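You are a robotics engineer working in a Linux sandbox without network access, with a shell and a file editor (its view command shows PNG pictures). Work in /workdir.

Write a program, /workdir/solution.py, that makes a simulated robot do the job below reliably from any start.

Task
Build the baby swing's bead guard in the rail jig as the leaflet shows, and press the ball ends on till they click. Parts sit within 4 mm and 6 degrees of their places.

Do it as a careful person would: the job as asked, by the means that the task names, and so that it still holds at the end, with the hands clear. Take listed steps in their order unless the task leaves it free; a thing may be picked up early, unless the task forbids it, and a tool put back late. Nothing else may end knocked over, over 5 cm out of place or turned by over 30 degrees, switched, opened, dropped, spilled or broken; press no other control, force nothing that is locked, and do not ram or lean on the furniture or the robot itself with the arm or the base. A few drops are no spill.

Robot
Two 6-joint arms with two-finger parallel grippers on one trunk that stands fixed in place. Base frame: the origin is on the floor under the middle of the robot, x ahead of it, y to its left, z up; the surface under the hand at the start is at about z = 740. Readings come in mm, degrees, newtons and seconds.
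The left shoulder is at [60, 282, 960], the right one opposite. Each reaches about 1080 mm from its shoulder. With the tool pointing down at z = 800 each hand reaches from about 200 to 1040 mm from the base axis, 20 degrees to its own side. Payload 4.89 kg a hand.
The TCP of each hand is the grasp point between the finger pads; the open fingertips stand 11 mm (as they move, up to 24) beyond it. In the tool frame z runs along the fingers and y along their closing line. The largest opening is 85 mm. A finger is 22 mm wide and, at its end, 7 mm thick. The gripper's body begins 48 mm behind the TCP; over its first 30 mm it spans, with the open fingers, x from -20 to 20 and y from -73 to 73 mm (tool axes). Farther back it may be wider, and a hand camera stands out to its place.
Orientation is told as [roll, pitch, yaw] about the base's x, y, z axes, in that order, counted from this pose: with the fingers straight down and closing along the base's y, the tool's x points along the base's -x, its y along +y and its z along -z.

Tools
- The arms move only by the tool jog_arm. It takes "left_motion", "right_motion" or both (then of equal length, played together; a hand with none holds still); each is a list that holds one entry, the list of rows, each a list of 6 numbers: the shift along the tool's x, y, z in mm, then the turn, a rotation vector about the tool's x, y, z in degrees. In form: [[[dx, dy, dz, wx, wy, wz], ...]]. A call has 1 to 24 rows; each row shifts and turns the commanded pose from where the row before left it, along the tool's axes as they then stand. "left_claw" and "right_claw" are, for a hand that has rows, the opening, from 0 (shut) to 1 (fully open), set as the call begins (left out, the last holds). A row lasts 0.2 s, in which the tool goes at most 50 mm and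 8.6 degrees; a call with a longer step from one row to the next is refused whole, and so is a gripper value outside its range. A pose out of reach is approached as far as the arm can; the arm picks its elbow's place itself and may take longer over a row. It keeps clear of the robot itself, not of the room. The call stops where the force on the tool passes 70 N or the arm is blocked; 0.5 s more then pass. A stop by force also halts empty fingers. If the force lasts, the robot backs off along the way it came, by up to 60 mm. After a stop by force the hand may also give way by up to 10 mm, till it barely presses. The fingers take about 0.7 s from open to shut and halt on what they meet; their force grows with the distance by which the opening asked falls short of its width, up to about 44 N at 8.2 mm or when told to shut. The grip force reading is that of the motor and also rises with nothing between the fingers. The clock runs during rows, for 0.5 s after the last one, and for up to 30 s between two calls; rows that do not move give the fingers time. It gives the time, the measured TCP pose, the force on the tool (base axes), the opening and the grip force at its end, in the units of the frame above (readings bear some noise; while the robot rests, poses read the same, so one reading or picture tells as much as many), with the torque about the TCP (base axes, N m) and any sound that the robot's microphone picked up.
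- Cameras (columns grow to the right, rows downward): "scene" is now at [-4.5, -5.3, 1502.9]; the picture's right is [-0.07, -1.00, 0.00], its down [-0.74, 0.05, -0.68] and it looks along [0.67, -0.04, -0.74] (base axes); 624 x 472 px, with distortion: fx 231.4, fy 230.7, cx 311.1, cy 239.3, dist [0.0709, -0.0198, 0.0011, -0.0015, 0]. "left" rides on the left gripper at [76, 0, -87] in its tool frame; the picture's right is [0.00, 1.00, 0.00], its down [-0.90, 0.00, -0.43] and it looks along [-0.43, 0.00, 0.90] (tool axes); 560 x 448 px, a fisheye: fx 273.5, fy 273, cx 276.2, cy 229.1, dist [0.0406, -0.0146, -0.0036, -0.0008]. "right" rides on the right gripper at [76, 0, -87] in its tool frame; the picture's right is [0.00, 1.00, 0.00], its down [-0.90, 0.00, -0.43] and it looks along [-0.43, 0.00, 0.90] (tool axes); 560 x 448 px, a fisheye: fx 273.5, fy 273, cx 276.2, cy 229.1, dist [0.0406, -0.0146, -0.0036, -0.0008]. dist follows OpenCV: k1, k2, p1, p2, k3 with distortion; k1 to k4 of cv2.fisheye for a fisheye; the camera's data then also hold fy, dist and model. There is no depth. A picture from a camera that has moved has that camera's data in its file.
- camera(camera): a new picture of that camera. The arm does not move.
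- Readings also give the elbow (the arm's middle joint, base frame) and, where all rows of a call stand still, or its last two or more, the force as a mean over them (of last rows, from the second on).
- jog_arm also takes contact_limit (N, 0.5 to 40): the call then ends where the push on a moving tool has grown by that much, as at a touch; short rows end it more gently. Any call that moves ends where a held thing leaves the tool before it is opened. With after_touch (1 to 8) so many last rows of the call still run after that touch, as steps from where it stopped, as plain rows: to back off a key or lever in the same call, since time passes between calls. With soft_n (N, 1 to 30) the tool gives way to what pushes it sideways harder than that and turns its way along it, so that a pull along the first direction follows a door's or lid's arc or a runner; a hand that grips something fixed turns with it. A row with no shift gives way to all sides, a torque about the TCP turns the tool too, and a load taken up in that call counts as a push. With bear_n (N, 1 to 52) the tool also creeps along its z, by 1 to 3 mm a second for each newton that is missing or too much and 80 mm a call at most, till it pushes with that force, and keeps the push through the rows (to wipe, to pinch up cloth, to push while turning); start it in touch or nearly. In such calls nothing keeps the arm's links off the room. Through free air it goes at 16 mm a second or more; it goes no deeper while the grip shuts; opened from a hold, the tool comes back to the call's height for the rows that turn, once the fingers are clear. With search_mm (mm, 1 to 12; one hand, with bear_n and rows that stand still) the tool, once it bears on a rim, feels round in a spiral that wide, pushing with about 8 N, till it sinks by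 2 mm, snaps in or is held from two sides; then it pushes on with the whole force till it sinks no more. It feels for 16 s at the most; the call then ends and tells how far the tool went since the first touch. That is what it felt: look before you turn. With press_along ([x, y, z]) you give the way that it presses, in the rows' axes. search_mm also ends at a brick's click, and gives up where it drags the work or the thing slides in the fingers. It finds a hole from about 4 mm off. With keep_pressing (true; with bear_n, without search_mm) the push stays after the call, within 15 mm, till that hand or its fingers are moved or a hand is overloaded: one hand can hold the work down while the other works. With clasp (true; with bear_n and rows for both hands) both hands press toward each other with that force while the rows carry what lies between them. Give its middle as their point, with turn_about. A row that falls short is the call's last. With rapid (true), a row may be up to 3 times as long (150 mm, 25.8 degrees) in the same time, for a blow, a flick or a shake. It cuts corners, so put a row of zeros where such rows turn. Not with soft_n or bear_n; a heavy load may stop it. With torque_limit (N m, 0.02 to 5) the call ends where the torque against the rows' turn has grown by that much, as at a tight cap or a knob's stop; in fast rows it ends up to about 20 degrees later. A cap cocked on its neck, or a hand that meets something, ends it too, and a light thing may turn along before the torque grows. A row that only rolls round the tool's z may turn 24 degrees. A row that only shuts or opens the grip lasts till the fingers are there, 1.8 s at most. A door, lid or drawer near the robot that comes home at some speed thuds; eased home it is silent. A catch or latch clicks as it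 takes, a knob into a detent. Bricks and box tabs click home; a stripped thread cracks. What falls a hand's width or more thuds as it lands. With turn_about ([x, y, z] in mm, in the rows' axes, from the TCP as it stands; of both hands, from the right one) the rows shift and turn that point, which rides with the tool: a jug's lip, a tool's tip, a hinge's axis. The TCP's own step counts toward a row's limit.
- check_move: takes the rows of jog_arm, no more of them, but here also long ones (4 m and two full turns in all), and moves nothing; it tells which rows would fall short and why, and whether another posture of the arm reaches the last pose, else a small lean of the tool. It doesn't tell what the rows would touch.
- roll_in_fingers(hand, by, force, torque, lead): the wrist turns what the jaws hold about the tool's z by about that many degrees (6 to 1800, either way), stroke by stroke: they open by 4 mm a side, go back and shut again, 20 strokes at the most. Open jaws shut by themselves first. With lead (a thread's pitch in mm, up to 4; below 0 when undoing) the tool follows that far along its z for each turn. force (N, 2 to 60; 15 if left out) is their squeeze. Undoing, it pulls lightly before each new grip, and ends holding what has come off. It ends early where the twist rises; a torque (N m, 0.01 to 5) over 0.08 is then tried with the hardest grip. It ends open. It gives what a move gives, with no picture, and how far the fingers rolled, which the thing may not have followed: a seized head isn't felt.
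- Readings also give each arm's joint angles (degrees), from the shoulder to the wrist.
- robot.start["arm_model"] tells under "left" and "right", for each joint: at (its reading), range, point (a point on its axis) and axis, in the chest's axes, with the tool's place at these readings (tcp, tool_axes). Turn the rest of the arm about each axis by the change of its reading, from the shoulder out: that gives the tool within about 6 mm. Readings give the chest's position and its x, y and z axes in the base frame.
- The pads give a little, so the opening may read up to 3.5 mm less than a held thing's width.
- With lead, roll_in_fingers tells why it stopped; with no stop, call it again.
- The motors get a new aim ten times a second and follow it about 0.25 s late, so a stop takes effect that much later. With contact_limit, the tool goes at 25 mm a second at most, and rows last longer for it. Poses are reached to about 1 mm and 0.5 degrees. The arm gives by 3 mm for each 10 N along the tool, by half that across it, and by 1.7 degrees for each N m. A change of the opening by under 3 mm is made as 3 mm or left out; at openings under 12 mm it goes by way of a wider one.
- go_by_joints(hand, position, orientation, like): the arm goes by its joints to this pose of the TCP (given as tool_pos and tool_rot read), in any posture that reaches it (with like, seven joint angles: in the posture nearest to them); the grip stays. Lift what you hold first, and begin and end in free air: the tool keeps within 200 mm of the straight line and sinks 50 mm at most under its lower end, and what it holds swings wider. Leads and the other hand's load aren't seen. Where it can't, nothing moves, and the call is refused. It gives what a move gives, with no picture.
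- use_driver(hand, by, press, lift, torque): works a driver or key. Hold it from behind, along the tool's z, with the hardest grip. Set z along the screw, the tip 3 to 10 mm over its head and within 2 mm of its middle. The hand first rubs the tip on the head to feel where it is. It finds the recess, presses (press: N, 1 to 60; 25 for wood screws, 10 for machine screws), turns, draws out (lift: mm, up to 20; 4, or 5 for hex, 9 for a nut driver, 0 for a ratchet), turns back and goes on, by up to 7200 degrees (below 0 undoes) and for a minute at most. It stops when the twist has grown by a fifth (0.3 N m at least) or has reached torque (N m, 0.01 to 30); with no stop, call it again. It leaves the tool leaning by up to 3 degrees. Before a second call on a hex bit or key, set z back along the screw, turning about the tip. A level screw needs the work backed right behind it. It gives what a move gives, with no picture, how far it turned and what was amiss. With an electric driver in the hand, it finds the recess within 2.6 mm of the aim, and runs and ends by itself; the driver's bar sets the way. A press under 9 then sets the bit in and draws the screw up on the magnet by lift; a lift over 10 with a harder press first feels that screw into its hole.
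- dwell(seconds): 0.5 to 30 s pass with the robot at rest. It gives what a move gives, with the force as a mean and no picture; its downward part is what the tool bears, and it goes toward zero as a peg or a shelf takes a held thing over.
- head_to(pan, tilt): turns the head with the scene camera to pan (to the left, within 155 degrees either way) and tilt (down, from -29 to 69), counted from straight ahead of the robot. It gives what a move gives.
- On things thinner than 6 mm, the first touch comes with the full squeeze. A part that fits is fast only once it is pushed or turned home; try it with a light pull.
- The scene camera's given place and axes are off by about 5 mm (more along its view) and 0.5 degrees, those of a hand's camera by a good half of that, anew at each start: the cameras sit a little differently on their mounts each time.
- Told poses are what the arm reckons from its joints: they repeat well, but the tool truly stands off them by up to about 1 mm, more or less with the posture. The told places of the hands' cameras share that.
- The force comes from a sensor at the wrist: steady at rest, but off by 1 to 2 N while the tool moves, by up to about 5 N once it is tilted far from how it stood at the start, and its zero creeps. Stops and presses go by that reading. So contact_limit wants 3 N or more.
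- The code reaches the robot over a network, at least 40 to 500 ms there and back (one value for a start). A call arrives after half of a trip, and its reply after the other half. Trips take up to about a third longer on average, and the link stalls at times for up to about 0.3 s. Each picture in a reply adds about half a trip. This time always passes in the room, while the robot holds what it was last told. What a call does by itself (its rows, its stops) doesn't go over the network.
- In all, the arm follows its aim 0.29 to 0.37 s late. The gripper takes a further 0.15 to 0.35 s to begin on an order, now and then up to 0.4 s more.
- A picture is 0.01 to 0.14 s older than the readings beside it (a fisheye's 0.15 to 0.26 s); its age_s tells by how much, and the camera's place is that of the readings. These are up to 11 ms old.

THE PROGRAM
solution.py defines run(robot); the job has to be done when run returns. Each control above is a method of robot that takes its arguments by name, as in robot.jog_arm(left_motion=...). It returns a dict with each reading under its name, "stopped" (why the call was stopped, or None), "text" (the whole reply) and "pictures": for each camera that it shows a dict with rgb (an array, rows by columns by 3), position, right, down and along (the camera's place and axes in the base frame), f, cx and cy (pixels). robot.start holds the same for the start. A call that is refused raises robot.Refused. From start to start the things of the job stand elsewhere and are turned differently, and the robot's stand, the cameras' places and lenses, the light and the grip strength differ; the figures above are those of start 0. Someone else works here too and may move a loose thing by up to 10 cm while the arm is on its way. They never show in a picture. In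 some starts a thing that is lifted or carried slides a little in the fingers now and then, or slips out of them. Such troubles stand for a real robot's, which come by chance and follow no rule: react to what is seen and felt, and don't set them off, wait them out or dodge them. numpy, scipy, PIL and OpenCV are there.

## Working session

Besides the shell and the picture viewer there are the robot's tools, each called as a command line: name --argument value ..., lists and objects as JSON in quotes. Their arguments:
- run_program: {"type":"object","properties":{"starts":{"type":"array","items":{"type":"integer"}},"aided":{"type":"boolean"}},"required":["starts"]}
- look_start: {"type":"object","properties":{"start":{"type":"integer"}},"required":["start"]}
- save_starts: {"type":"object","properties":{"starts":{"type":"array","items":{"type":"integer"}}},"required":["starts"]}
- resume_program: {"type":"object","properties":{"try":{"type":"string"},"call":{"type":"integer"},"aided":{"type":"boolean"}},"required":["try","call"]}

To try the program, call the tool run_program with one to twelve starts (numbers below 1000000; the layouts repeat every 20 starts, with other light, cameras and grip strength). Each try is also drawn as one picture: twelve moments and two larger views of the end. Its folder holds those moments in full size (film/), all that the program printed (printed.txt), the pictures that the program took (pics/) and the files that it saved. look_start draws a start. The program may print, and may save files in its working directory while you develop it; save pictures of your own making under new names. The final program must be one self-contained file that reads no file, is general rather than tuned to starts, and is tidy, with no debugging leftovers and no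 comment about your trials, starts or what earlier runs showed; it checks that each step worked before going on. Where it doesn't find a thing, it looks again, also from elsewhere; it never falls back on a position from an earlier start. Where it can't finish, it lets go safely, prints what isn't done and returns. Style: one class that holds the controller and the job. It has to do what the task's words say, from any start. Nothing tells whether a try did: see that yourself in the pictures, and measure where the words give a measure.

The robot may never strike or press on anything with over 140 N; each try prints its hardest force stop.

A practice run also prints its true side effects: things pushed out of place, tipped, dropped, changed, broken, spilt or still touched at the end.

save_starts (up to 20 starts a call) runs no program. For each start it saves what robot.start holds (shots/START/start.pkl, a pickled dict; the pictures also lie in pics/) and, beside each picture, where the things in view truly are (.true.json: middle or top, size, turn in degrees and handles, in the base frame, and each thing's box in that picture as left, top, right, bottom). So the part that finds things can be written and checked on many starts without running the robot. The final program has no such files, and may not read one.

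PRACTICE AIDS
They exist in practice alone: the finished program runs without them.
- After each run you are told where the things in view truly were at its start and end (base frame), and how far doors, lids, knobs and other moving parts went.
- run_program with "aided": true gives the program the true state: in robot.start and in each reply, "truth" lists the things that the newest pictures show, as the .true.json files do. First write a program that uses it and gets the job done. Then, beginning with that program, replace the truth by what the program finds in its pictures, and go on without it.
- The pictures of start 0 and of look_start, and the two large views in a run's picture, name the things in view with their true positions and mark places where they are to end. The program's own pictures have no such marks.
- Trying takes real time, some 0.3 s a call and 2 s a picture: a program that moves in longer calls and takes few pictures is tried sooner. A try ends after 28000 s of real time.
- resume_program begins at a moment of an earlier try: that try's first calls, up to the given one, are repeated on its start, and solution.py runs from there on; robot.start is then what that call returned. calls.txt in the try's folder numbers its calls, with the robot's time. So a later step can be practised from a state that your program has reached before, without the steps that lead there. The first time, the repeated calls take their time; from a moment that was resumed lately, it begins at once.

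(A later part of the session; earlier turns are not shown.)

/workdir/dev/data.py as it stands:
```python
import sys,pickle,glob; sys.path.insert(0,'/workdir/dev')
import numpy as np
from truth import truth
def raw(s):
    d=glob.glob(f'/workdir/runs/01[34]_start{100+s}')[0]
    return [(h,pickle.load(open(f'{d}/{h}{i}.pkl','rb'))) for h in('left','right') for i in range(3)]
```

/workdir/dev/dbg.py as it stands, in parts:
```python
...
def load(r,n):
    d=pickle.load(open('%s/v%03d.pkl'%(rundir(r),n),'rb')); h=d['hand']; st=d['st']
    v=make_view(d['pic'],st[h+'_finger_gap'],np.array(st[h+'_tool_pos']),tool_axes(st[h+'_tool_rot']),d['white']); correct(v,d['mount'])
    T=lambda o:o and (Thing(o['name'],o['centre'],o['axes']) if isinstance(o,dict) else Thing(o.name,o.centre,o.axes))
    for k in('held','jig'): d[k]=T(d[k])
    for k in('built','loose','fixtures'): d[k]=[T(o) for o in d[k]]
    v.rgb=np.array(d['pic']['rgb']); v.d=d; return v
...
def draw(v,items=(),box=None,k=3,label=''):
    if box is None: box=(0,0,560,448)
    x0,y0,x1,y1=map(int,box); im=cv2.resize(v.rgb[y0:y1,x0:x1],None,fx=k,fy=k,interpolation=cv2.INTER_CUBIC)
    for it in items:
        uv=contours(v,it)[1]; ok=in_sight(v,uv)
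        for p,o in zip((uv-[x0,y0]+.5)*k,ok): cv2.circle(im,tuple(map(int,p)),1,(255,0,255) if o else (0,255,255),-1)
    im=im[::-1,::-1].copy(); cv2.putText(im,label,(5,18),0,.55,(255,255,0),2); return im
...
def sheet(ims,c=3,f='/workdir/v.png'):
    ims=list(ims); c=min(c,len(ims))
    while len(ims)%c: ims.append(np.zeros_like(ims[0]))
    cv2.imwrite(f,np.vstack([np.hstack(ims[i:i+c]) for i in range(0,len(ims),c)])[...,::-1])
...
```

```bash
cd /workdir && cat dev/p2.py | head -300
```

```text
# ---------------------------------------------------------------- the robot

STILL = [0.0] * 6
HIGH = 1050
SEATED = TABLE + 25   # the middle of the dark rail in the jig
BENCH_BEHIND_JIG = 370   # the jig is screwed to the bench, and the bench stands against the wall


class Setback(Exception):
    """A step went wrong in a way that a fresh look may mend."""


def assembly():
    """The leaflet's steps: each part, its place along the jig and the height of its middle."""
    steps = [("dark rail", 0, SEATED)] + [("spindle", along, TABLE + 90.5) for along in HOLES]
    tops = dict.fromkeys(HOLES, SEATED + 13)
    for layer in LAYERS:
        for name, along in zip(layer, HOLES):
            steps.append((name, along, tops[along] + KINDS[name].middle))
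            tops[along] += 2 * KINDS[name].middle
    return steps + [("pale rail", 0, tops[0] + 10)] + [("ball", along, TABLE + 163.5) for along in HOLES]


def along_y(item):
    """The same thing, with its long axis pointing to the robot's left."""
    return Thing(item.name, item.centre, about_z(90 + wrap(yaw_of(item) - 90, 180)))


def hull_points(item):
    solid = np.vstack(KINDS[item.name].solids)
    return placed(item, [block(*zip(solid.min(0), solid.max(0)))])[0]


class BeadGuard:
    def __init__(self, robot):
        self.robot, self.reading = robot, robot.start
        self.hand, self.held, self.last_plan, self.clicked = "left", None, None, False
        self.mount, self.white = {hand: np.zeros(6) for hand in SIDE}, dict.fromkeys(SIDE)
        self.jig = self.work = self.leaflet = None
        self.fixtures, self.loose, self.built, self.failed = [], [], [], []
        self.todo, self.surveys = assembly(), 0

    def log(self, *a):  #DBG
        self.lines = getattr(self, "lines", []) + ["%.0f " % self.reading["t"] + " ".join(str((np.round(x, 1) + 0.0).tolist()).replace(" ", "") if isinstance(x, (float, np.ndarray)) else str(x) for x in a)]  #DBG
        open("log.txt", "w").write("\n".join(self.lines) + "\n")  #DBG

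    def dump(self, name, **kw):  #DBG
        import pickle  #DBG
        self.count = getattr(self, "count", 0) + 1  #DBG
        t = lambda o: o and dict(vars(o))  #DBG
        pickle.dump(dict(kw, hand=self.hand, st={k: v for k, v in self.reading.items() if k != "pictures"}, mount=self.mount[self.hand], white=self.white[self.hand], held=t(self.held), built=list(map(t, self.built)), loose=list(map(t, self.loose)), fixtures=list(map(t, self.fixtures)), jig=t(self.jig)), open("%s%03d.pkl" % (name, self.count), "wb"))  #DBG

    # ---- readings

    def read(self, name):
        return self.reading[f"{self.hand}_{name}"]

    def pose(self):
        return vec(*self.read("tool_pos"), *self.read("tool_rot"))

    def things(self):
        return self.fixtures + self.loose + self.built

    def look(self):
        picture, pose = self.robot.camera(camera=self.hand), self.pose()
        self.dump("v", pic=picture["pictures"][self.hand], truth=picture.get("truth"))  #DBG
        self.log("  view", self.count)  #DBG
        view = make_view(picture["pictures"][self.hand], self.read("finger_gap"), pose[:3], tool_axes(pose[3:]),
                         self.white[self.hand])
        self.white[self.hand] = view.white
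        return correct(view, self.mount[self.hand])

    # ---- motion

    def jog(self, rows, gap=None, **options):
        """Play rows with the hand in use; returns why they were stopped, if they were."""
        if gap is not None:
            options[f"{self.hand}_claw"] = float(np.clip(gap / 85, 0, 1))
        self.reading = self.robot.jog_arm(**{f"{self.hand}_motion": [rows]}, **options)
        self.clicked |= "snap" in str(self.reading.get("heard"))
        if self.reading.get("heard") or self.reading["stopped"]: self.log("  heard", self.reading.get("heard"), str(self.reading["stopped"])[:90], self.pose(), self.read("ft_force"), self.read("finger_gap"))  #DBG
        if self.held and gap is None and self.read("finger_gap") < 0.5 * KINDS[self.held.name].width:
            name, self.held = self.held.name, None
            raise Setback(f"the {name} slipped out of the fingers")
        return self.reading["stopped"]

    def line(self, goal, step, rest=0, gap=None, **options):
        start = self.pose()
        change = goal - start
        count = int(np.ceil(max(np.linalg.norm(change[:3]) / step, np.linalg.norm(change[3:]) / 7.5, 1)))
        axes = [tool_axes(start[3:] + change[3:] * i / count) for i in range(count + 1)]
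        rows = [[*map(float, a.T @ change[:3] / count), *map(float, Rotation.from_matrix(a.T @ b).as_rotvec(degrees=True))]
                for a, b in zip(axes, axes[1:])] + [STILL] * rest
        for first in range(0, len(rows), 24):
            stopped = self.jog(rows[first:first + 24], gap, **options)
            if stopped:
                return stopped

    def move(self, goal, gap=None, rest=0):
        """Go straight to a pose through free air."""
        stopped = self.line(goal, 35 if self.held else 45, rest, gap)
        if stopped or np.linalg.norm(self.pose()[:3] - goal[:3]) > 20:
            raise Setback(f"the {self.hand} hand did not get to its place ({stopped or 'out of reach'})")

    def settle(self, goal):
        """Go to a pose as exactly as the arm can."""
        for _ in range(4):
            self.move(goal, rest=2)
            error = np.abs(self.pose() - goal)
            if error[:2].max() < 0.65 and error[3:].max() < 0.45:
                break

    def lower(self, z, force=6):
        """Go down gently; tells whether something was touched on the way."""
        return bool(self.line(at_level(self.pose(), z), 5, contact_limit=force))

    def rise(self, z):
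        if z > self.pose()[2] + 2:
            self.move(at_level(self.pose(), z))

    def press(self, force, rows=6, **options):
        down = -tool_axes(self.pose()[3:])[2]
        self.jog([STILL] * rows, bear_n=force, press_along=list(map(float, down)), **options)

    def press_down(self, force):
        """Push with a force, then come up till the tool no longer pushes."""
        unloaded = self.read("ft_force")[2]
        self.press(force)
        self.log("  pressed", force, self.pose(), self.read("ft_force"), self.clicked)  #DBG
        for _ in range(8):
            push = self.read("ft_force")[2] - unloaded
            if push < 2.5:
                break
            self.line(raised(self.pose(), push / 1.8), 45, rest=2)

    def grip(self, gap):
        self.jog([STILL] * 2, gap)

    def travel(self, goal, gap=None):
        """Go to a pose by the shortest way that is in reach and clear of everything known."""
        start, distance = self.pose(), room(self.things())
        points = gripper_points(round(max(gap or 0, self.read("finger_gap"))))
        if self.held:
            points = np.vstack([points, hull_points(self.held)])

        def length(path):
            return sum(np.abs(b - a).max() for a, b in zip([start] + path, path)) + 0.01 * path[0][2]

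        def trouble(path):
            legs = [np.linspace(a, b, int(np.abs(b - a).max() / 12) + 2) for a, b in zip([start] + path, path)]
            free = min(distance(arm_points(self.hand, raised(pose, -8), points)) for pose in np.vstack(legs[1:-1]))
            return 3 * max(25 - free, 0) ** 2 + 100 * sum(stretch(self.hand, pose) == np.inf for pose in np.vstack(legs))

        hub = (start + goal) / 2
        hub[0] = min(hub[0], self.jig.centre[0] - 150)
        ways = [[at_level(pose, z) for pose in (start, *via, goal)] + [goal]
                for z in sorted({start[2], goal[2], 860, 935, 960, 1000, HIGH}) if z >= min(goal[2], 860) for via in ([], [hub])]
        least = np.inf
        for way in sorted(ways, key=length):
            if length(way) < least and (cost := length(way) + trouble(way)) < least:
                least, path = cost, way
        self.log("  travel", len(path), "z", path[0][2], "cost", float(least - length(path)), goal)  #DBG
        for pose in path[:-1]:
            if min(np.abs(pose - self.pose()).max(), np.abs(pose - goal).max()) > 2:
                self.move(pose, gap)
        self.move(goal, gap, rest=2)

    def park(self):
        goal = tool_pose((500, 480 * SIDE[self.hand], HIGH))
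        if self.jig:
            self.travel(goal)
        else:
            self.rise(HIGH)
            self.move(goal)

    def hands(self):
        return sorted(SIDE, key=lambda hand: hand != self.hand)

    def use(self, hand):
        if hand != self.hand:
            self.park()
            self.hand = hand

    def view_from(self, point, yaw=0.0, leans=(0, 12, 24)):
        """A picture from as near to a point as reach and room allow."""
        poses = [tool_pose(point + vec(back, 0, 0), yaw, lean) for back in range(0, -301, -50) for lean in leans]
        distance = room(self.things())
        self.travel(next((pose for pose in poses if stretch(self.hand, pose) < 800
                          and distance(arm_points(self.hand, pose, gripper_points(85))) > 10), raised(poses[-1], 50)))
        return self.look()

    # ---- finding things

    def find_jig(self):
        self.use("right")
        self.rise(HIGH)
        views = []
        for x, y in ((560, -20), (700, -150), (450, 80), (450, -300)):
            self.move(tool_pose((x, y, HIGH)), 85, rest=2)
            views.append(self.look())
            found = find(views, "jig", (650, 0), 400, 1)
            if found and found[0].quality > 0.22:
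                self.leaflet = find_leaflet(views, found[0])
                return self.set_jig(found[0])
        raise Setback("the jig was not found")

    def set_jig(self, jig):
        self.work = self.jig = along_y(jig)
        ahead = about_z(yaw_of(self.jig) - 90)
        wall = Thing("wall", at_height(jig.centre + BENCH_BEHIND_JIG * ahead[:, 0], TABLE), ahead)
        self.fixtures = [self.jig, Thing("plate", self.jig.centre, self.jig.axes), self.leaflet, wall]

    def overview(self):
        """Pictures of the whole table by each hand, from other places each time."""
        shift = 45 * about_z(130 * self.surveys)[:, 0] * (self.surveys > 0)
        self.surveys += 1
        views = {}
        for hand in self.hands():
            self.use(hand)
            views[hand] = [self.view_from(at_height(self.jig.centre + shift + vec(x, y * SIDE[hand], 0), HIGH))
                           for x, y in ((-170, 110), (40, 110), (120, 340), (-130, 330))]
        return views

    def take_stock(self, views):
        """List the parts that are still needed and lie loose on the table."""
        if not self.built:
            jig = fit(best_views(views, self.jig, 4), self.jig, level_slack("jig", 5), reaches=(10, 6, 4, 2.5, 2))
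            self.leaflet = find_leaflet(views, self.jig)
            self.set_jig(jig if jig.support > 0.4 else self.jig)
            self.log("  jig", jig.centre, "sup %.2f" % jig.support)  #DBG
        views = [without(view, [self.leaflet, self.goal(self.todo[0])] + self.built) for view in views]
        self.loose, needed = [], ["stand"] + [name for name, _, _ in self.todo]
        for name in ("stand", "dark rail", "pale rail", *SMALL):
            count = needed.count(name)
            for item in find(views, name, self.jig.centre, 540, count) if count else ():
                if count and item.quality > 0.15 and room(self.things())(at_height(item.centre, TABLE)[None]) > 6:
                    self.loose.append(item)
                    count -= 1
                    self.log("  found", name, item.centre, yaw_of(item), "q %.2f" % item.quality)  #DBG
        for stand in [item for item in self.loose if item.name == "stand" and "spindle" in needed]:
            places = [at_height(stand.centre + along * stand.axes[:, 0], TABLE + 81.5) for along in (-45, 0, 45)]
            spindles = [Thing("spindle", place) for place in places]
            for item in spindles:
                item.quality = fit(views, item, level_slack("spindle", 3)).support ** 2
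            self.log("  spindles", [round(f.quality, 2) for f in spindles])  #DBG
            self.loose += sorted(spindles, key=lambda item: -item.quality)[:needed.count("spindle")]

    def survey(self):
        self.take_stock(sum(self.overview().values(), []))

    def calibrate_cameras(self):
        """Survey the table, then look at a free bead from all sides to learn how each camera sits on its hand."""
        views = self.overview()
        self.take_stock(sum(views.values(), []))
        beads, distance = [item for item in self.loose if item.name in BEADS], room(self.things())
        stations = [vec(0, 0, 85, 0, 0, yaw) for yaw in (0, 90, -90)]
        stations += [vec(x, y, z, 0, 0, 0) for x, y, z in ((50, 80, 130), (50, -80, 130), (-50, 0, 170))]
        for hand in self.hands():
            self.use(hand)
            tours = [[tool_pose(bead.centre) + station for station in stations] for bead in beads]
            tours.sort(key=lambda tour: sum(min(comfort(hand, pose, 950, distance, 85), 500) for pose in tour)
                       + apart(tour[0], self.jig.centre + vec(-50, 120 * SIDE[hand], 0)) / 50)
            for tour in tours[:3]:
                close = []
                for pose in tour:
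                    if comfort(hand, pose, 950, distance, 85) < 30:
                        self.travel(pose, 85)
                        close.append(self.look())
                mount = calibrate(views[hand] + close, beads, self.mount[hand])
                if mount is not None:
                    self.mount[hand] = mount
                    break
        self.take_stock([correct(view, self.mount[hand]) for hand in SIDE for view in views[hand]])

    def unhidden(self, view, item):
        """A view without what stands before a thing."""
        level = min(top_of(item), bottom_of(item) + 25)
        others = [other for other in self.built if other is not item and top_of(other) > level + 1]
        return without(view, others + ([self.in_hand()] if self.held else []))

    def measure(self, views, item, slack, least):
        """Where a thing is, close to where it is thought to be; None if the pictures don't show it there."""
        found = fit([self.unhidden(view, item) for view in views], item, level_slack(item.name, slack),
                    reaches=(10, 6, 4, 2.5, 2, 2) if slack > 2 else (4, 2.5, 2, 2))
        self.log("  measure", item.name, found.centre, "d", (found.centre - item.centre)[:2], yaw_of(found), "sup %.2f seen %.2f match %.2f" % (found.support, found.seen, found.match))  #DBG
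        return found if found.support > least and found.seen > 0.1 and found.match > max(0.16 / found.support, 0.25) else None

    def sight(self, view):
        """Measure where the work stands, with the hand that is about to add to it."""
        parts = [item for item in self.built if item.name not in BEADS] + [item for item in self.built if item.name in BEADS][-3:]
        riders = [(self.unhidden(view, item), item) for item in parts or [self.jig]]
        found = fit([], self.jig, [2, 2, 0, 0, 0, 0.5], reaches=(5, 3, 2, 2), riders=riders)
        self.log("  sight", found.centre, yaw_of(found), "sup %.2f seen %.2f" % (found.support, found.seen))  #DBG
        if found.support > 0.35:
            self.work = found
        return found.support > 0.35

    def in_place(self, step, least=0.55, from_here=True):
```

```bash
cd /workdir && cat dev/p2.py | tail -n +301; cat dev/dbg.py; cat dev/t2.py
```

```text
        """A step's part as it is seen at its place in the work, or None. In doubt, it is looked at from the front."""
        part = self.goal(step)
        front = at_height(part.centre, max(part.centre[2] + 106, 950))
        looks = [partial(self.view_from, front + vec(-75, aside, 0), 0, (35,)) for aside in (40, -50)]
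        for look in [self.look] * from_here + looks:
            found = self.measure([look()], part, 2, least)
            if found and apart(found.centre, part.centre) < 4.5:
                return found

    # ---- taking parts

    def in_hand(self):
        pose = self.pose()
        return Thing(self.held.name, in_pose(self.held.centre, pose), tool_axes(pose[3:]) @ self.held.axes)

    def hold(self, item):
        pose = self.pose()
        axes = tool_axes(pose[3:])
        self.held = Thing(item.name, (item.centre - pose[:3]) @ axes, axes.T @ item.axes)

    def check_hold(self, view, slack):
        """Measure how the part sits between the fingers."""
        found = fit([view], self.in_hand(), slack, view.tool, (8, 5, 3, 2, 2), pivot=view.tcp + 12 * view.tool[:, 2])
        before = self.held  #DBG
        if found.support > 0.5:
            self.hold(found)
        self.log("  hold", self.held.centre, "d", self.held.centre - before.centre, Rotation.from_matrix(self.held.axes @ before.axes.T).as_rotvec(degrees=True), "sup %.2f seen %.2f gap %.1f" % (found.support, found.seen, self.read("finger_gap")))  #DBG

    def plan(self, goal, items, later=()):
        """The easiest move that brings one of these parts to the goal."""
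        things = self.things() + list(later)
        beside = [other for other in things if top_of(other) > bottom_of(goal) + 2 and apart(other.centre, goal.centre) > 20]
        plans = [plan_move(item, goal, room([other for other in things if other is not item]), room(beside), self.failed)
                 for item in items]
        return min(plans, key=lambda plan: plan.cost, default=SimpleNamespace(cost=np.inf))

    def pick(self, plan):
        item, width, self.last_plan = plan.item, KINDS[plan.item.name].width, plan
        self.use(plan.hand)

        def grasp():
            period = KINDS[item.name].period
            yaw = plan.yaw + (wrap(yaw_of(item) - plan.yaw, period) if period else 0)
            return grasp_pose(item, yaw, plan.lean, plan.shift)

        views = []
        if "rail" in item.name:   # from the side, both of its ends show
            views.append(self.view_from(at_height(item.centre, 940), wrap(yaw_of(item) + 90, 180)))
        if item.name == "spindle":   # from the side, it shows against the table rather than its stand
            self.travel(raised(grasp(), 60) + vec(0, 90, 0, 0, 0, 0), plan.gap)
            views.append(self.look())
        self.travel(raised(grasp(), 60), plan.gap)
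        slack, least = (2, 0.4) if item.name == "spindle" else (4, 0.55)
        found = self.measure(views + [self.look()], item, slack, least)
        if not found:
            found = self.measure([self.view_from(at_height(item.centre, 950) + vec(20, 40, 0))], item, slack, least)
            self.travel(raised(grasp(), 60))
        if not found or apart(item.centre, found.centre) > 10:
            raise Setback(f"the {item.name} is not where it was")
        item = found
        pose = grasp()
        self.settle(raised(pose, 60 if item.name == "spindle" else 32))
        if self.lower(pose[2]):
            raise Setback(f"the fingers met something beside the {item.name}")
        self.grip(0)
        if not width - 3.5 < self.read("finger_gap") < width + 2:
            self.grip(plan.gap)
            raise Setback(f"the {item.name} did not come between the fingers")
        self.loose.remove(plan.item)
        self.hold(item)
        self.held.centre[1] = 0
        if item.name != "spindle":
            self.check_hold(self.look(), [2, 0.3, 0, 0, 0, 1.0 if KINDS[item.name].period else 0])
        self.rise(pose[2] + 45)

    # ---- setting parts down

    def pose_for(self, goal, plan, z):
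        """The pose in which the part in hand stands upright over its goal, with its middle at a height."""
        axes = tool_axes([0, -plan.lean, plan.last_yaw])
        upright = (axes @ self.held.axes)[:, 2]
        axes = turn(np.degrees(np.cross(upright, UP))) @ axes
        period = KINDS[goal.name].period
        if period:
            axes = about_z(wrap(yaw_of(goal) - heading(axes @ self.held.axes[:, 0]), period)) @ axes
        angles = Rotation.from_matrix(axes @ TOOL_AT_REST).as_euler("xyz", degrees=True)
        return vec(*(at_height(goal.centre, z) - axes @ self.held.centre), *angles)

    def let_go(self, gap):
        self.held = None
        self.grip(gap)

    def goal(self, step, base=None):
        (name, along, z), base = step, base or self.work
        return Thing(name, at_height(base.centre + along * base.axes[:, 0], z), base.axes)

    def feel_down(self, lowest, play=10):
        """Go down to a height, feeling for the way where the part catches; tells whether it got there."""
        for push in range(4):
            if push > 1:
                self.press(8, 2, search_mm=push + 1)
                self.log("  searched", self.pose(), self.reading["text"].split("first touch")[-1][:40].replace("\n", " "))  #DBG
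            self.lower(lowest, 9 if push else 6)
            self.log("  lowered", push, self.pose(), "lowest", lowest)  #DBG
            if self.pose()[2] < lowest + play:
                return True
        return False

    def insert(self, step, plan):
        """Bring the part in hand over its place and down onto it."""
        name, _, z = step
        entry = {"dark rail": TABLE + 26, "spindle": SEATED + 13}.get(name, TABLE + 164) + z - bottom_of(self.goal(step))
        for _ in range(3):
            self.travel(self.pose_for(self.goal(step), plan, entry + 18))
            view = self.look()
            self.check_hold(view, [2, 0.3, 2, 0.5, 3, 0.5 if KINDS[name].period else 0])
            if "rail" not in name:
                self.sight(view)
            self.settle(self.pose_for(self.goal(step), plan, entry + 8))
            lowest = self.pose_for(self.goal(step), plan, z - 4)[2]
            if self.feel_down(max(lowest, LOWEST_ON_SPINDLE) if name in BEADS else lowest, 12 if name == "ball" else 10):
                return
            self.rise(self.pose_for(self.goal(step), plan, entry + 18)[2])
        raise Setback(f"the {name} does not go in")

    def put_down(self, plan, spot):
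        self.travel(self.pose_for(spot, plan, spot.centre[2] + 45))
        self.check_hold(self.look(), [2, 0.3, 2, 0.5, 3, 0])
        self.settle(self.pose_for(spot, plan, spot.centre[2] + 30))
        self.feel_down(self.pose()[2] - 35, 14)
        self.let_go(plan.gap)
        self.loose.append(spot)
        self.rise(self.pose()[2] + 50)

    def free_spot(self, item):
        """An open place on the table for a part, near to where it is."""
        distance = room([other for other in self.things() if other is not item])
        shape = hull_points(Thing(item.name, (0, 0, 0), self.jig.axes)) * [1, 1, 0]
        spots = at_height(self.jig.centre, TABLE) + box(range(-220, -90, 15), range(-280, 281, 15), [0])
        spot = max(spots, key=lambda spot: min(distance(spot + shape), 50) - apart(spot, item.centre) / 40)
        return Thing(item.name, at_height(spot, TABLE + KINDS[item.name].middle), self.jig.axes)

    def make_room(self):
        """Move the small parts that the finished work would hem in."""
        later = [self.goal(step) for step in self.todo if step[0] != "ball"]
        for item in [item for item in self.loose if item.name in SMALL and apart(item.centre, self.jig.centre) < 220]:
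            spot = self.free_spot(item)
            now, then = self.plan(spot, [item]), self.plan(spot, [item], later)
            if then.cost > now.cost + 25:
                self.log("MOVE", item.name, item.centre, now.cost, then.cost, spot.centre)  #DBG
                self.pick(now)
                self.put_down(now, spot)

    # ---- the leaflet's steps

    def fetch(self, step):
        """Take the part for a step, fit it and draw the hand back."""
        name = step[0]
        plan = self.plan(self.goal(step), [item for item in self.loose if item.name == name])
        if plan.cost == np.inf:
            raise Setback(f"no {name} is in sight and in reach")
        self.log("STEP", step[:2], plan.hand, "cost %.0f yaw %.0f/%.0f lean %d shift %d gap %d" % (plan.cost, plan.yaw, plan.last_yaw, plan.lean, plan.shift, plan.gap), plan.item.centre)  #DBG
        self.use(plan.hand)
        if "rail" in name and not any(self.sight(self.view_from(at_height(self.jig.centre, 950) + vec(back, 0, 0)))
                                      for back in (0, 60, -60)):
            raise Setback("the jig is not where it was")
        if not self.built:
            self.set_jig(self.work)
        self.pick(plan)
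        self.insert(step, plan)
        if name == "ball" and not self.clicked:
            self.press_down(22)
        self.let_go(plan.gap)
        self.move(at_level(self.pose(), 950 if self.built else 880), rest=2)

    def over(self, part, tips, yaw):
        """A pose in reach of the hand in use, or else the other, with the shut fingertips at a height over a part."""
        for hand, lean in product(self.hands(), (0, 12, 24)):
            pose = tool_pose(at_height(part.centre, tips) - finger_reach(0) * tool_axes([0, -lean, yaw])[:, 2], yaw, lean)
            if stretch(hand, at_level(pose, 960)) < 800:
                self.use(hand)
                return pose
        raise Setback(f"the {part.name} is out of reach")

    def press_home(self, step):
        """Press on a ball's top till it clicks."""
        for force in (26, 32, 40):
            if self.clicked:
                return
            self.travel(self.over(self.goal(step), TABLE + 205, 0), 0)
            self.sight(self.look())
            self.settle(self.over(self.goal(step), TABLE + 190, 0))
            self.lower(self.pose()[2] - 18)
            self.press_down(force)
            self.rise(965)
        if not self.clicked:
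            raise Setback("the ball does not click")

    def square_up(self, step, found):
        """Turn a cube square to the rail by shutting the fingers on it."""
        for _ in range(3):
            if found is None or abs(wrap(yaw_of(found) - yaw_of(self.work), 90)) < 3.5:
                return
            pose = self.over(found, bottom_of(found) + 15, yaw_of(self.work) - 90)
            self.log("  SQUARE", yaw_of(found))  #DBG
            self.travel(at_level(pose, 950), 50)
            self.settle(at_level(pose, 935))
            if not self.lower(max(pose[2], LOWEST_ON_SPINDLE)):
                self.grip(0)
                self.grip(50)
            self.move(at_level(pose, 950), rest=2)
            found = self.in_place(step)

    def review(self, step):
        """After a setback: survey the table anew and see whether the step's part is in its place after all."""
        self.survey()
        loose = [item for item in self.loose if item.name == step[0] and item.quality > 0.25]
        missing = len(loose) < sum(name == step[0] for name, _, _ in self.todo)
        return self.in_place(step, 0.35 if missing else 0.65, from_here=False)

    def do_step(self, step, again):
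        found = again and self.review(step)
        if not found:
            self.clicked = False
            self.fetch(step)
            found = self.in_place(step)
        if not found:
            raise Setback(f"the {step[0]} is not seen in its place")
        if step[0] == "red cube":
            self.square_up(step, found)
        if step[0] == "ball":
            self.press_home(step)
        self.built.append(self.goal(step, self.jig))
        self.todo.remove(step)

    def prepare(self, again):
        self.find_jig()
        self.calibrate_cameras()
        self.make_room()

    def free_hand(self):
        """Lay down what the hand holds and lift it clear."""
        if self.held:
            self.rise(950)
            source = self.last_plan.item
            self.put_down(self.last_plan, source if source.name == "spindle" else self.free_spot(self.in_hand()))
        self.rise(900)

    def persist(self, action):
        """Try something till it works; the action is told whether it has failed before."""
        for attempt in range(6):
            try:
                if attempt:
                    self.free_hand()
                return action(attempt > 0)
            except (Setback, self.robot.Refused) as setback:
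                print(f"Setback: {setback}.")
                self.log("SETBACK", setback)  #DBG
                self.failed += [self.last_plan] if self.last_plan else []
        raise Setback("giving up")

    def build(self):
        with suppress(Setback):
            self.persist(self.prepare)
            while self.todo:
                self.persist(partial(self.do_step, self.todo[0]))
        with suppress(Setback, self.robot.Refused):
            self.free_hand()
        with suppress(Setback, self.robot.Refused):
            self.park()
        print("Not fitted: " + ", ".join(step[0] for step in self.todo) if self.todo else "The bead guard is built.")


def run(robot):
    BeadGuard(robot).build()
import sys,pickle,glob; sys.path.insert(0,'/workdir')
from solution import *
def rundir(r): return glob.glob('/workdir/runs/*%s'%r)[-1] if '/' not in r else r
def load(r,n):
    d=pickle.load(open('%s/v%03d.pkl'%(rundir(r),n),'rb')); h=d['hand']; st=d['st']
    v=make_view(d['pic'],st[h+'_finger_gap'],np.array(st[h+'_tool_pos']),tool_axes(st[h+'_tool_rot']),d['white']); correct(v,d['mount'])
    T=lambda o:o and (Thing(o['name'],o['centre'],o['axes']) if isinstance(o,dict) else Thing(o.name,o.centre,o.axes))
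    for k in('held','jig'): d[k]=T(d[k])
    for k in('built','loose','fixtures'): d[k]=[T(o) for o in d[k]]
    v.rgb=np.array(d['pic']['rgb']); v.d=d; return v
def held(v):
    h=v.d['held']; return Thing(h.name,v.tcp+v.tool@h.centre,v.tool@h.axes)
def draw(v,items=(),box=None,k=3,label=''):
    if box is None: box=(0,0,560,448)
    x0,y0,x1,y1=map(int,box); im=cv2.resize(v.rgb[y0:y1,x0:x1],None,fx=k,fy=k,interpolation=cv2.INTER_CUBIC)
    for it in items:
        uv=contours(v,it)[1]; ok=in_sight(v,uv)
        for p,o in zip((uv-[x0,y0]+.5)*k,ok): cv2.circle(im,tuple(map(int,p)),1,(255,0,255) if o else (0,255,255),-1)
    im=im[::-1,::-1].copy(); cv2.putText(im,label,(5,18),0,.55,(255,255,0),2); return im
def around(v,it,r=70):
    c=np.clip(project(v,it.centre),[r,r],[560-r,448-r]); return (c[0]-r,c[1]-r,int(c[0]-r)+2*r,int(c[1]-r)+2*r)
def sheet(ims,c=3,f='/workdir/v.png'):
    ims=list(ims); c=min(c,len(ims))
    while len(ims)%c: ims.append(np.zeros_like(ims[0]))
    cv2.imwrite(f,np.vstack([np.hstack(ims[i:i+c]) for i in range(0,len(ims),c)])[...,::-1])
def guard(v):
    d=v.d; b=BeadGuard(SimpleNamespace(start=d['st'])); b.hand=d['hand']; b.log=lambda *a:None
    for k in('held','jig','built','loose','fixtures'): setattr(b,k,d[k])
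    b.work=b.jig; b.leaflet=b.fixtures[2] if b.fixtures else None; b.todo=b.todo[len(b.built):]; return b
def nviews(r): return len(glob.glob(rundir(r)+'/v*.pkl'))
if __name__=='__main__':
    sheet([draw(load(sys.argv[1],int(n)),k=1,label=n) for n in sys.argv[2:]])
import sys,time; sys.path.insert(0,'/workdir/dev'); sys.path.insert(0,'/workdir')
from data import raw
from solution import *
def mk(h,d,w=None): return make_view(d['pic'],d['st'][h+'_finger_gap'],np.array(d['st'][h+'_tool_pos']),tool_axes(d['st'][h+'_tool_rot']),w)
for s in map(int,sys.argv[1:]):
    t0=time.time()
    R=raw(s); W={'left':mk(*R[1]).white,'right':mk(*R[4]).white}; V=[mk(h,d,W[h]) for h,d in R]
    b=BeadGuard(SimpleNamespace(start=R[0][1]['st'])); b.log=lambda *a:None
    j=find(V,'jig',(650,0),400,1)[0]; b.leaflet=find_leaflet(V,j); b.set_jig(j); b.take_stock(V); line=[len(b.loose),len(b.fixtures)]
    later=[b.goal(st) for st in b.todo if st[0]!='ball']
    for item in [i for i in b.loose if i.name in (*BEADS,'ball') and apart(i.centre,b.jig.centre)<220]:
        sp=b.free_spot(item); now,then=b.plan(sp,[item]),b.plan(sp,[item],later)
        if then.cost>now.cost+25: line.append('MOVE %s %.0f %.0f'%(item.name,now.cost,then.cost)); b.loose=[i for i in b.loose if i is not item]+[sp]
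    for st in list(b.todo):
        p=b.plan(b.goal(st),[i for i in b.loose if i.name==st[0]])
        if p.cost==np.inf: line.append('NONE '+st[0]); continue
        if p.cost>11: line.append('%s %s c%.0f y%.0f/%.0f l%d s%d g%d;'%(st[0][:6],p.hand[0],p.cost,p.yaw,p.last_yaw,p.lean,p.shift,p.gap))
        b.loose=[i for i in b.loose if i is not p.item]; b.built.append(b.goal(st))
    print(s,*line,'%.0fs'%(time.time()-t0),flush=True)
```

```bash
cd /workdir && ls runs | tail -30; for s in 238 239 246; do echo == $s; grep -n "STEP ('ball'" runs/022_start$s/log.txt | head; done; n=$(grep -n "STEP ('ball'" runs/022_start239/log.txt | head -1 | cut -d: -f1); tail -n +$n runs/022_start239/log.txt | cut -c1-170 | grep -v travel | head -120
```

```text
019_start21
019_start8
019_start9
020_start212
020_start220
020_start221
020_start222
020_start223
020_start224
020_start225
020_start226
020_start227
020_start228
020_start229
020_start230
021_start222
022_start231
022_start233
022_start234
022_start235
022_start236
022_start237
022_start238
022_start239
022_start240
022_start242
022_start246
022_start249
023_start246
024_start246
== 238
390:658 STEP ('ball', 80) right cost 0 yaw 0/0 lean 0 shift 0 gap 42 [670.5,-271.1,750.5]
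411:696 STEP ('ball', 0) right cost 0 yaw 0/0 lean 0 shift 0 gap 42 [534.0,-239.2,750.5]
460:759 STEP ('ball', 0) right cost 0 yaw 0/0 lean 0 shift 0 gap 42 [799.8,-384.8,750.5]
482:803 STEP ('ball', -80) right cost 165 yaw 0/0 lean 0 shift 0 gap 42 [807.7,-89.2,750.5]
517:855 STEP ('ball', -80) right cost 182 yaw 45/0 lean 12 shift 0 gap 42 [808.6,-88.4,750.5]
547:902 STEP ('ball', -80) left cost 193 yaw -45/-15 lean 12 shift 0 gap 42 [809.5,-83.6,750.5]
576:945 STEP ('ball', -80) right cost 216 yaw -90/0 lean -12 shift 0 gap 42 [809.7,-86.0,750.5]
== 239
330:612 STEP ('ball', 80) right cost 0 yaw 0/0 lean 0 shift 0 gap 42 [524.7,-333.0,750.5]
347:646 STEP ('ball', 0) right cost 0 yaw 0/0 lean 0 shift 0 gap 42 [649.4,-414.4,750.5]
363:675 STEP ('ball', -80) right cost 0 yaw 0/0 lean 0 shift 0 gap 42 [804.0,-455.1,750.5]
411:744 STEP ('ball', -80) left cost 6 yaw 0/0 lean 12 shift 0 gap 42 [535.3,-202.0,750.5]
498:977 STEP ('ball', -80) left cost 0 yaw 0/0 lean 0 shift 0 gap 42 [485.0,-155.0,750.5]
555:1086 STEP ('ball', -80) right cost 12 yaw 150/0 lean -12 shift 0 gap 42 [703.3,-47.7,750.5]
625:1243 STEP ('ball', -80) left cost 3 yaw -135/0 lean 0 shift 0 gap 42 [688.9,-125.6,750.5]
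704:1445 STEP ('ball', -80) right cost 11 yaw 45/0 lean 0 shift 0 gap 42 [480.4,-155.2,750.5]
== 246
342:600 STEP ('ball', 80) left cost 0 yaw 0/0 lean 0 shift 0 gap 42 [460.9,-140.8,750.5]
358:628 STEP ('ball', 0) right cost 1 yaw 0/0 lean 0 shift 0 gap 42 [877.7,-291.0,750.5]
375:660 STEP ('ball', -80) right cost 0 yaw 0/0 lean 0 shift 0 gap 42 [765.2,-267.0,750.5]
447:753 STEP ('ball', -80) right cost 0 yaw 0/0 lean 0 shift 0 gap 42 [675.5,-368.6,750.5]
506:828 STEP ('ball', -80) right cost 0 yaw 0/0 lean 0 shift 0 gap 42 [826.0,-374.2,750.5]
540:873 STEP ('ball', -80) right cost 0 yaw 0/0 lean 0 shift 0 gap 42 [876.9,-370.1,750.5]
612 STEP ('ball', 80) right cost 0 yaw 0/0 lean 0 shift 0 gap 42 [524.7,-333.0,750.5]
622   view 94
622   measure ball [524.4,-332.9,750.5] d [-0.3,0.1] 0.0 sup 0.70 seen 1.00 match 0.96
628   view 95
628   hold [0.8,0.0,16.8] d [0.2,0.0,0.0] [0.0,0.0,0.0] sup 0.91 seen 0.64 gap 27.6
636   view 96
636   hold [1.3,0.0,16.6] d [0.5,0.0,-0.2] [0.0,0.2,0.0] sup 0.80 seen 0.64 gap 27.6
636   sight [599.8,-70.3,759.0] 90.1 sup 0.81 seen 0.39
640   heard None stopped in row 5 (right hand): the force on the tool changed by as much as was asked; the  [601.3,10.3,920.9,0.1,-0.2,0.0] [-0.4, -0.8, 1.4] 27.6
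640   lowered 0 [601.3,10.3,920.9,0.1,-0.2,0.0] lowest 916.1
642   heard snap None [601.3,9.7,917.6,0.2,-0.5,0.0] [0.1, -0.1, 19.5] 27.2
642   pressed 22 [601.3,9.7,917.6,0.2,-0.5,0.0] [0.1, -0.1, 19.5] True
646   view 97
646   measure ball [599.4,11.1,903.5] d [-0.2,1.4] 90.1 sup 0.77 seen 1.00 match 0.94
646 STEP ('ball', 0) right cost 0 yaw 0/0 lean 0 shift 0 gap 42 [649.4,-414.4,750.5]
653   view 98
653   measure ball [649.4,-414.4,750.5] d [0.1,0.0] 0.0 sup 0.80 seen 1.00 match 0.96
658   view 99
658   hold [-0.3,0.0,16.1] d [-0.3,0.0,0.0] [0.0,0.0,0.0] sup 0.80 seen 0.65 gap 27.6
665   view 100
665   hold [-0.5,0.2,17.0] d [-0.2,0.2,0.9] [0.0,-0.1,0.0] sup 0.98 seen 0.64 gap 27.6
665   sight [599.7,-69.7,759.0] 90.1 sup 0.80 seen 0.42
668   heard None stopped in row 5 (right hand): the force on the tool changed by as much as was asked; the  [600.4,-69.7,920.6,0.0,-0.1,0.0] [-0.6, -0.4, 1.6] 27.6
668   lowered 0 [600.4,-69.7,920.6,0.0,-0.1,0.0] lowest 916.5
671   heard snap None [599.9,-70.1,916.4,0.1,-0.4,0.0] [-0.2, -0.7, 18.0] 27.2
671   pressed 22 [599.9,-70.1,916.4,0.1,-0.4,0.0] [-0.2, -0.7, 18.0] True
675   view 101
675   measure ball [599.9,-68.7,903.5] d [0.1,1.0] 90.1 sup 0.87 seen 1.00 match 0.91
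675 STEP ('ball', -80) right cost 0 yaw 0/0 lean 0 shift 0 gap 42 [804.0,-455.1,750.5]
682   view 102
682   measure ball [804.4,-455.6,750.5] d [0.4,-0.6] 0.0 sup 0.97 seen 1.00 match 0.97
689   view 103
689   hold [-0.4,0.3,16.4] d [0.0,0.3,0.0] [0.0,0.0,0.0] sup 0.89 seen 0.65 gap 27.6
695   view 104
695   hold [-0.4,0.3,16.4] d [0.0,0.0,0.0] [0.0,0.0,0.0] sup 0.30 seen 0.55 gap 25.2
695   sight [599.5,-69.8,759.0] 90.0 sup 0.83 seen 0.40
699   heard None stopped in row 5 (right hand): the force on the tool changed by as much as was asked; the  [599.8,-149.4,923.7,-0.4,0.0,0.0] [0.0, -0.3, 0.6] 25.2
699   lowered 0 [599.8,-149.4,923.7,-0.4,0.0,0.0] lowest 915.9
701   pressed 22 [600.4,-149.3,923.3,-0.2,-0.4,0.1] [-1.7, -0.1, 21.5] False
704   heard thud None [599.5,-149.8,924.7,-0.2,0.1,0.1] [-0.5, -0.3, 0.3] 42.4
706   view 105
706   measure ball [599.4,-151.1,903.5] d [-0.1,-1.3] 90.0 sup 0.19 seen 1.00 match 0.29
710   view 106
710   measure ball [600.6,-147.1,903.5] d [1.1,2.7] 90.0 sup 0.29 seen 1.00 match 0.13
712   view 107
712   measure ball [599.9,-148.9,903.5] d [0.4,0.9] 90.0 sup 0.27 seen 1.00 match 0.19
712 SETBACK the ball is not seen in its place
715   view 108
718   view 109
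720   view 110
723   view 111
729   view 112
731   view 113
734   view 114
736   view 115
736   found stand [716.2,-303.1,754.0] 14.3 q 0.54
736   found ball [535.3,-202.0,750.5] 0.0 q 0.87
742   view 116
742   measure ball [600.3,-148.5,903.5] d [0.8,1.3] 90.0 sup 0.31 seen 1.00 match 0.11
744   view 117
744   measure ball [600.1,-149.9,903.5] d [0.6,-0.1] 90.0 sup 0.29 seen 1.00 match 0.17
744 STEP ('ball', -80) left cost 6 yaw 0/0 lean 12 shift 0 gap 42 [535.3,-202.0,750.5]
749   view 118
749   measure ball [537.3,-203.8,750.5] d [1.9,-1.8] 0.0 sup 0.84 seen 1.00 match 0.99
754   view 119
754   hold [1.2,0.0,19.2] d [0.0,0.0,0.0] [0.0,0.0,0.0] sup 0.43 seen 0.67 gap 27.2
759   view 120
759   hold [1.6,-0.2,16.2] d [0.4,-0.2,-2.9] [0.1,0.3,0.0] sup 0.96 seen 0.64 gap 27.2
759   sight [599.1,-69.8,759.0] 90.0 sup 0.80 seen 0.44
762   heard None stopped in row 4 (left hand): the force on the tool changed by as much as was asked; the c [597.6,-149.9,932.4,0.0,-12.4,-0.2] [-0.7, 1.0, 2.2] 27.2
762   lowered 0 [597.6,-149.9,932.4,0.0,-12.4,-0.2] lowest 915.7
764   heard None stopped in row 3 (left hand): the force on the tool changed by as much as was asked; the c [596.5,-149.6,932.8,-0.1,-12.6,-0.1] [-0.7, 0.2, 1.6] 27.2
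764   lowered 1 [596.5,-149.6,932.8,-0.1,-12.6,-0.1] lowest 915.7
781   searched [597.2,-152.9,932.2,-0.1,-12.8,0.1] : [-0.1, -2.7, -0.1] chest position: [-0
783   heard None stopped in row 4 (left hand): the force on the tool changed by as much as was asked; the c [597.9,-152.2,930.7,-0.2,-12.5,0.1] [-0.9, -0.1, 1.1] 27.2
783   lowered 2 [597.9,-152.2,930.7,-0.2,-12.5,0.1] lowest 915.7
800   searched [598.2,-151.1,929.7,-0.3,-12.6,-0.1] : [0.9, 1.2, 0.0] chest position: [-0.1,
802   heard None stopped in row 3 (left hand): the force on the tool changed by as much as was asked; the c [598.3,-151.5,928.3,-0.2,-12.4,-0.1] [-0.9, -0.5, -0.8] 27.2
802   lowered 3 [598.3,-151.5,928.3,-0.2,-12.4,-0.1] lowest 915.7
804   view 121
804   hold [0.7,0.2,10.7] d [-0.9,0.4,-5.6] [-0.1,0.2,0.0] sup 0.98 seen 0.61 gap 27.2
804   sight [599.8,-69.6,759.0] 89.5 sup 0.78 seen 0.44
809   heard None stopped in row 4 (left hand): the force on the tool changed by as much as was asked; the c [597.6,-149.9,927.4,-0.1,-12.4,0.4] [-0.5, -1.1, 2.0] 27.2
809   lowered 0 [597.6,-149.9,927.4,-0.1,-12.4,0.4] lowest 910.1
810   heard None stopped in row 3 (left hand): the force on the tool changed by as much as was asked; the c [598.0,-150.1,927.4,-0.3,-12.7,0.5] [-0.9, 0.3, 1.9] 27.2
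810   lowered 1 [598.0,-150.1,927.4,-0.3,-12.7,0.5] lowest 910.1
828   searched [600.7,-149.6,927.2,-0.2,-12.8,-0.1] : [2.7, 0.4, -0.1] chest position: [-0.1
829   heard None stopped in row 3 (left hand): the force on the tool changed by as much as was asked; the c [600.4,-150.0,925.7,-0.4,-12.8,0.4] [-0.4, -0.2, -0.4] 27.2
829   lowered 2 [600.4,-150.0,925.7,-0.4,-12.8,0.4] lowest 910.1
847   searched [601.4,-148.1,924.9,-0.2,-12.8,-0.1] : [0.4, 1.3, 0.0] chest position: [-0.1,
848   heard None stopped in row 3 (left hand): the force on the tool changed by as much as was asked; the c [602.1,-148.7,924.0,-0.1,-12.6,-0.1] [-1.2, 0.0, 0.2] 26.8
848   lowered 3 [602.1,-148.7,924.0,-0.1,-12.6,-0.1] lowest 910.1
851   view 122
851   hold [0.6,-0.1,5.8] d [-0.1,-0.3,-4.9] [0.0,0.1,0.0] sup 0.94 seen 0.56 gap 26.8
851   sight [599.5,-70.2,759.0] 89.0 sup 0.73 seen 0.43
854   heard None stopped in row 4 (left hand): the force on the tool changed by as much as was asked; the c [597.3,-149.8,922.8,0.3,-12.2,-0.2] [0.0, 0.7, 1.1] 26.8
854   lowered 0 [597.3,-149.8,922.8,0.3,-12.2,-0.2] lowest 905.3
855   heard None stopped in row 4 (left hand): the force on the tool changed by as much as was asked; the c [597.8,-150.3,922.6,0.3,-12.2,-0.2] [-0.8, -0.1, 1.0] 26.8
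855   lowered 1 [597.8,-150.3,922.6,0.3,-12.2,-0.2] lowest 905.3
873   searched [597.6,-152.5,922.3,0.2,-12.8,-0.4] : [-0.4, -2.3, -0.1] chest position: [-0
874   heard None stopped in row 4 (left hand): the force on the tool changed by as much as was asked; the c [598.0,-153.1,920.6,0.1,-12.4,-0.4] [-0.9, -0.3, -0.4] 26.8
874   lowered 2 [598.0,-153.1,920.6,0.1,-12.4,-0.4] lowest 905.3
892   searched [597.9,-151.4,918.5,0.1,-12.4,-1.1] : [-0.1, 0.9, 0.0] chest position: [-0.2
893   heard None stopped in row 3 (left hand): the force on the tool changed by as much as was asked; the c [598.4,-151.1,917.7,0.0,-12.4,-0.1] [-1.6, -0.3, -0.3] 26.8
893   lowered 3 [598.4,-151.1,917.7,0.0,-12.4,-0.1] lowest 905.3
894 SETBACK the ball does not go in
899   view 123
899   hold [0.0,0.0,0.6] d [-0.6,0.2,-5.1] [0.1,0.5,0.0] sup 0.98 seen 0.56 gap 26.8
902   heard None stopped in row 6 (left hand): the force on the tool changed by as much as was asked; the c [485.6,-155.1,765.6,0.0,-12.9,0.3] [-0.7, -0.5, 1.3] 26.8
902   lowered 0 [485.6,-155.1,765.6,0.0,-12.9,0.3] lowest 745.6
904   heard None stopped in row 3 (left hand): the force on the tool changed by as much as was asked; the c [485.5,-155.1,765.6,0.0,-12.9,0.3] [-0.9, 0.1, 1.8] 26.8
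904   lowered 1 [485.5,-155.1,765.6,0.0,-12.9,0.3] lowest 745.6
921   searched [488.9,-153.3,765.5,0.0,-12.9,-0.2] : [3.5, 1.7, 0.0] chest position: [-0.2,
922   heard None stopped in row 3 (left hand): the force on the tool changed by as much as was asked; the c [489.2,-153.7,765.6,0.0,-12.8,0.0] [-2.0, 0.1, 2.8] 26.8
922   lowered 2 [489.2,-153.7,765.6,0.0,-12.8,0.0] lowest 745.6
940   searched [488.8,-153.9,765.4,0.0,-13.1,-0.5] : [-0.5, -0.3, 0.0] chest position: [-0.
941   heard None stopped in row 3 (left hand): the force on the tool changed by as much as was asked; the c [488.9,-153.9,765.5,0.0,-13.1,-0.1] [-1.6, 0.3, 1.6] 26.8
941   lowered 3 [488.9,-153.9,765.5,0.0,-13.1,-0.1] lowest 745.6
949   view 124
951   view 125
```

```bash
cd /workdir && grep -n "measure ball\|hold \[" runs/022_start239/log.txt | tail -32 | cut -c1-150; grep -n "view" runs/022_start239/log.txt | tail -3; cat > dev/t11.py <<'E'
from dbg import *
ims=[]
for r,n in [('022_start239',103),('022_start239',104),('022_start239',118),('022_start239',119),('022_start239',120),('022_start239',121),('022_start239',122),('022_start239',123)]:
    v=load(r,n); ims.append(draw(v,[],(196,228,356,388),k=3,label='%s %d'%(r[-3:],n)))
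sheet(ims,4)
E
cd dev && python t11.py
```

```text
504:994   hold [-0.5,0.0,16.7] d [0.0,0.0,0.0] [0.0,0.0,0.0] sup 0.48 seen 0.64 gap 27.2
507:999   hold [0.0,0.0,14.6] d [0.5,0.0,-2.1] [0.0,0.0,0.0] sup 0.94 seen 0.64 gap 27.2
522:1048   measure ball [598.4,-151.3,903.5] d [-1.0,-1.4] 89.6 sup 0.13 seen 1.00 match 0.25
525:1052   measure ball [599.9,-149.0,903.5] d [0.5,0.8] 89.6 sup 0.27 seen 1.00 match 0.11
528:1054   measure ball [599.7,-149.6,903.5] d [0.3,0.2] 89.6 sup 0.29 seen 1.00 match 0.16
551:1084   measure ball [599.8,-147.8,903.5] d [0.4,2.0] 89.6 sup 0.22 seen 1.00 match 0.12
554:1086   measure ball [599.6,-148.1,903.5] d [0.2,1.8] 89.6 sup 0.35 seen 1.00 match 0.16
558:1094   measure ball [702.4,-48.0,750.5] d [-0.8,-0.3] 0.0 sup 0.92 seen 1.00 match 0.96
560:1102   hold [-1.5,-0.2,18.0] d [-0.2,-0.2,0.0] [0.0,0.0,0.0] sup 0.57 seen 0.65 gap 27.6
563:1111   hold [-1.6,0.4,16.2] d [-0.1,0.6,-1.8] [-0.2,0.1,0.0] sup 0.94 seen 0.65 gap 27.6
577:1156   hold [-0.6,0.5,11.5] d [0.9,0.1,-4.7] [0.0,0.3,0.0] sup 0.92 seen 0.60 gap 26.8
592:1204   measure ball [599.9,-150.2,903.5] d [0.2,-0.8] 89.2 sup 0.06 seen 1.00 match 0.35
595:1208   measure ball [599.8,-147.6,903.5] d [0.1,1.8] 89.2 sup 0.31 seen 1.00 match 0.12
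598:1210   measure ball [598.9,-148.4,903.5] d [-0.8,1.0] 89.2 sup 0.23 seen 1.00 match 0.14
621:1241   measure ball [599.8,-148.4,903.5] d [0.1,1.0] 89.2 sup 0.29 seen 1.00 match 0.11
624:1243   measure ball [599.7,-149.5,903.5] d [0.0,-0.1] 89.2 sup 0.35 seen 1.00 match 0.17
628:1251   measure ball [687.1,-125.5,750.5] d [-1.8,0.0] 0.0 sup 0.92 seen 1.00 match 0.96
630:1256   hold [-1.2,0.0,17.6] d [-1.0,0.0,0.0] [0.0,0.0,0.0] sup 0.53 seen 0.69 gap 27.6
633:1265   hold [0.3,0.0,15.7] d [1.5,0.0,-1.9] [0.0,0.1,0.0] sup 0.91 seen 0.65 gap 27.6
647:1309   hold [0.8,-0.3,14.2] d [0.5,-0.3,-1.5] [0.1,-0.1,0.0] sup 0.82 seen 0.65 gap 27.2
661:1357   hold [0.0,-0.1,9.6] d [-0.8,0.2,-4.5] [0.0,0.0,0.0] sup 0.91 seen 0.61 gap 27.2
676:1406   hold [0.4,-0.3,4.6] d [0.5,-0.3,-5.0] [0.0,0.3,0.0] sup 0.81 seen 0.58 gap 27.2
700:1443   measure ball [599.5,-148.4,903.5] d [0.1,2.5] 89.2 sup 0.24 seen 1.00 match 0.14
703:1445   measure ball [598.5,-148.7,903.5] d [-1.0,2.2] 89.2 sup 0.35 seen 1.00 match 0.18
707:1450   measure ball [482.4,-154.7,750.5] d [2.0,0.5] 0.0 sup 0.93 seen 1.00 match 0.94
709:1458   hold [-0.9,0.1,16.8] d [-1.0,0.1,0.0] [0.0,0.0,0.0] sup 0.72 seen 0.65 gap 27.6
712:1463   hold [0.6,0.4,14.5] d [1.5,0.4,-2.3] [-0.1,0.3,0.0] sup 0.90 seen 0.62 gap 27.6
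726:1507   hold [0.8,0.5,12.4] d [0.2,0.0,-2.1] [0.0,0.0,0.0] sup 1.00 seen 0.60 gap 27.2
740:1553   hold [1.0,0.3,8.4] d [0.2,-0.2,-4.0] [0.0,0.1,0.0] sup 0.82 seen 0.58 gap 27.2
755:1602   measure ball [599.7,-148.5,903.5] d [0.6,0.8] 89.0 sup 0.13 seen 1.00 match 0.33
758:1606   measure ball [600.5,-148.3,903.5] d [1.3,1.1] 89.0 sup 0.19 seen 1.00 match 0.13
761:1608   measure ball [600.2,-149.3,903.5] d [1.1,0.1] 89.0 sup 0.23 seen 1.00 match 0.17
754:1602   view 188
757:1606   view 189
760:1608   view 190
```

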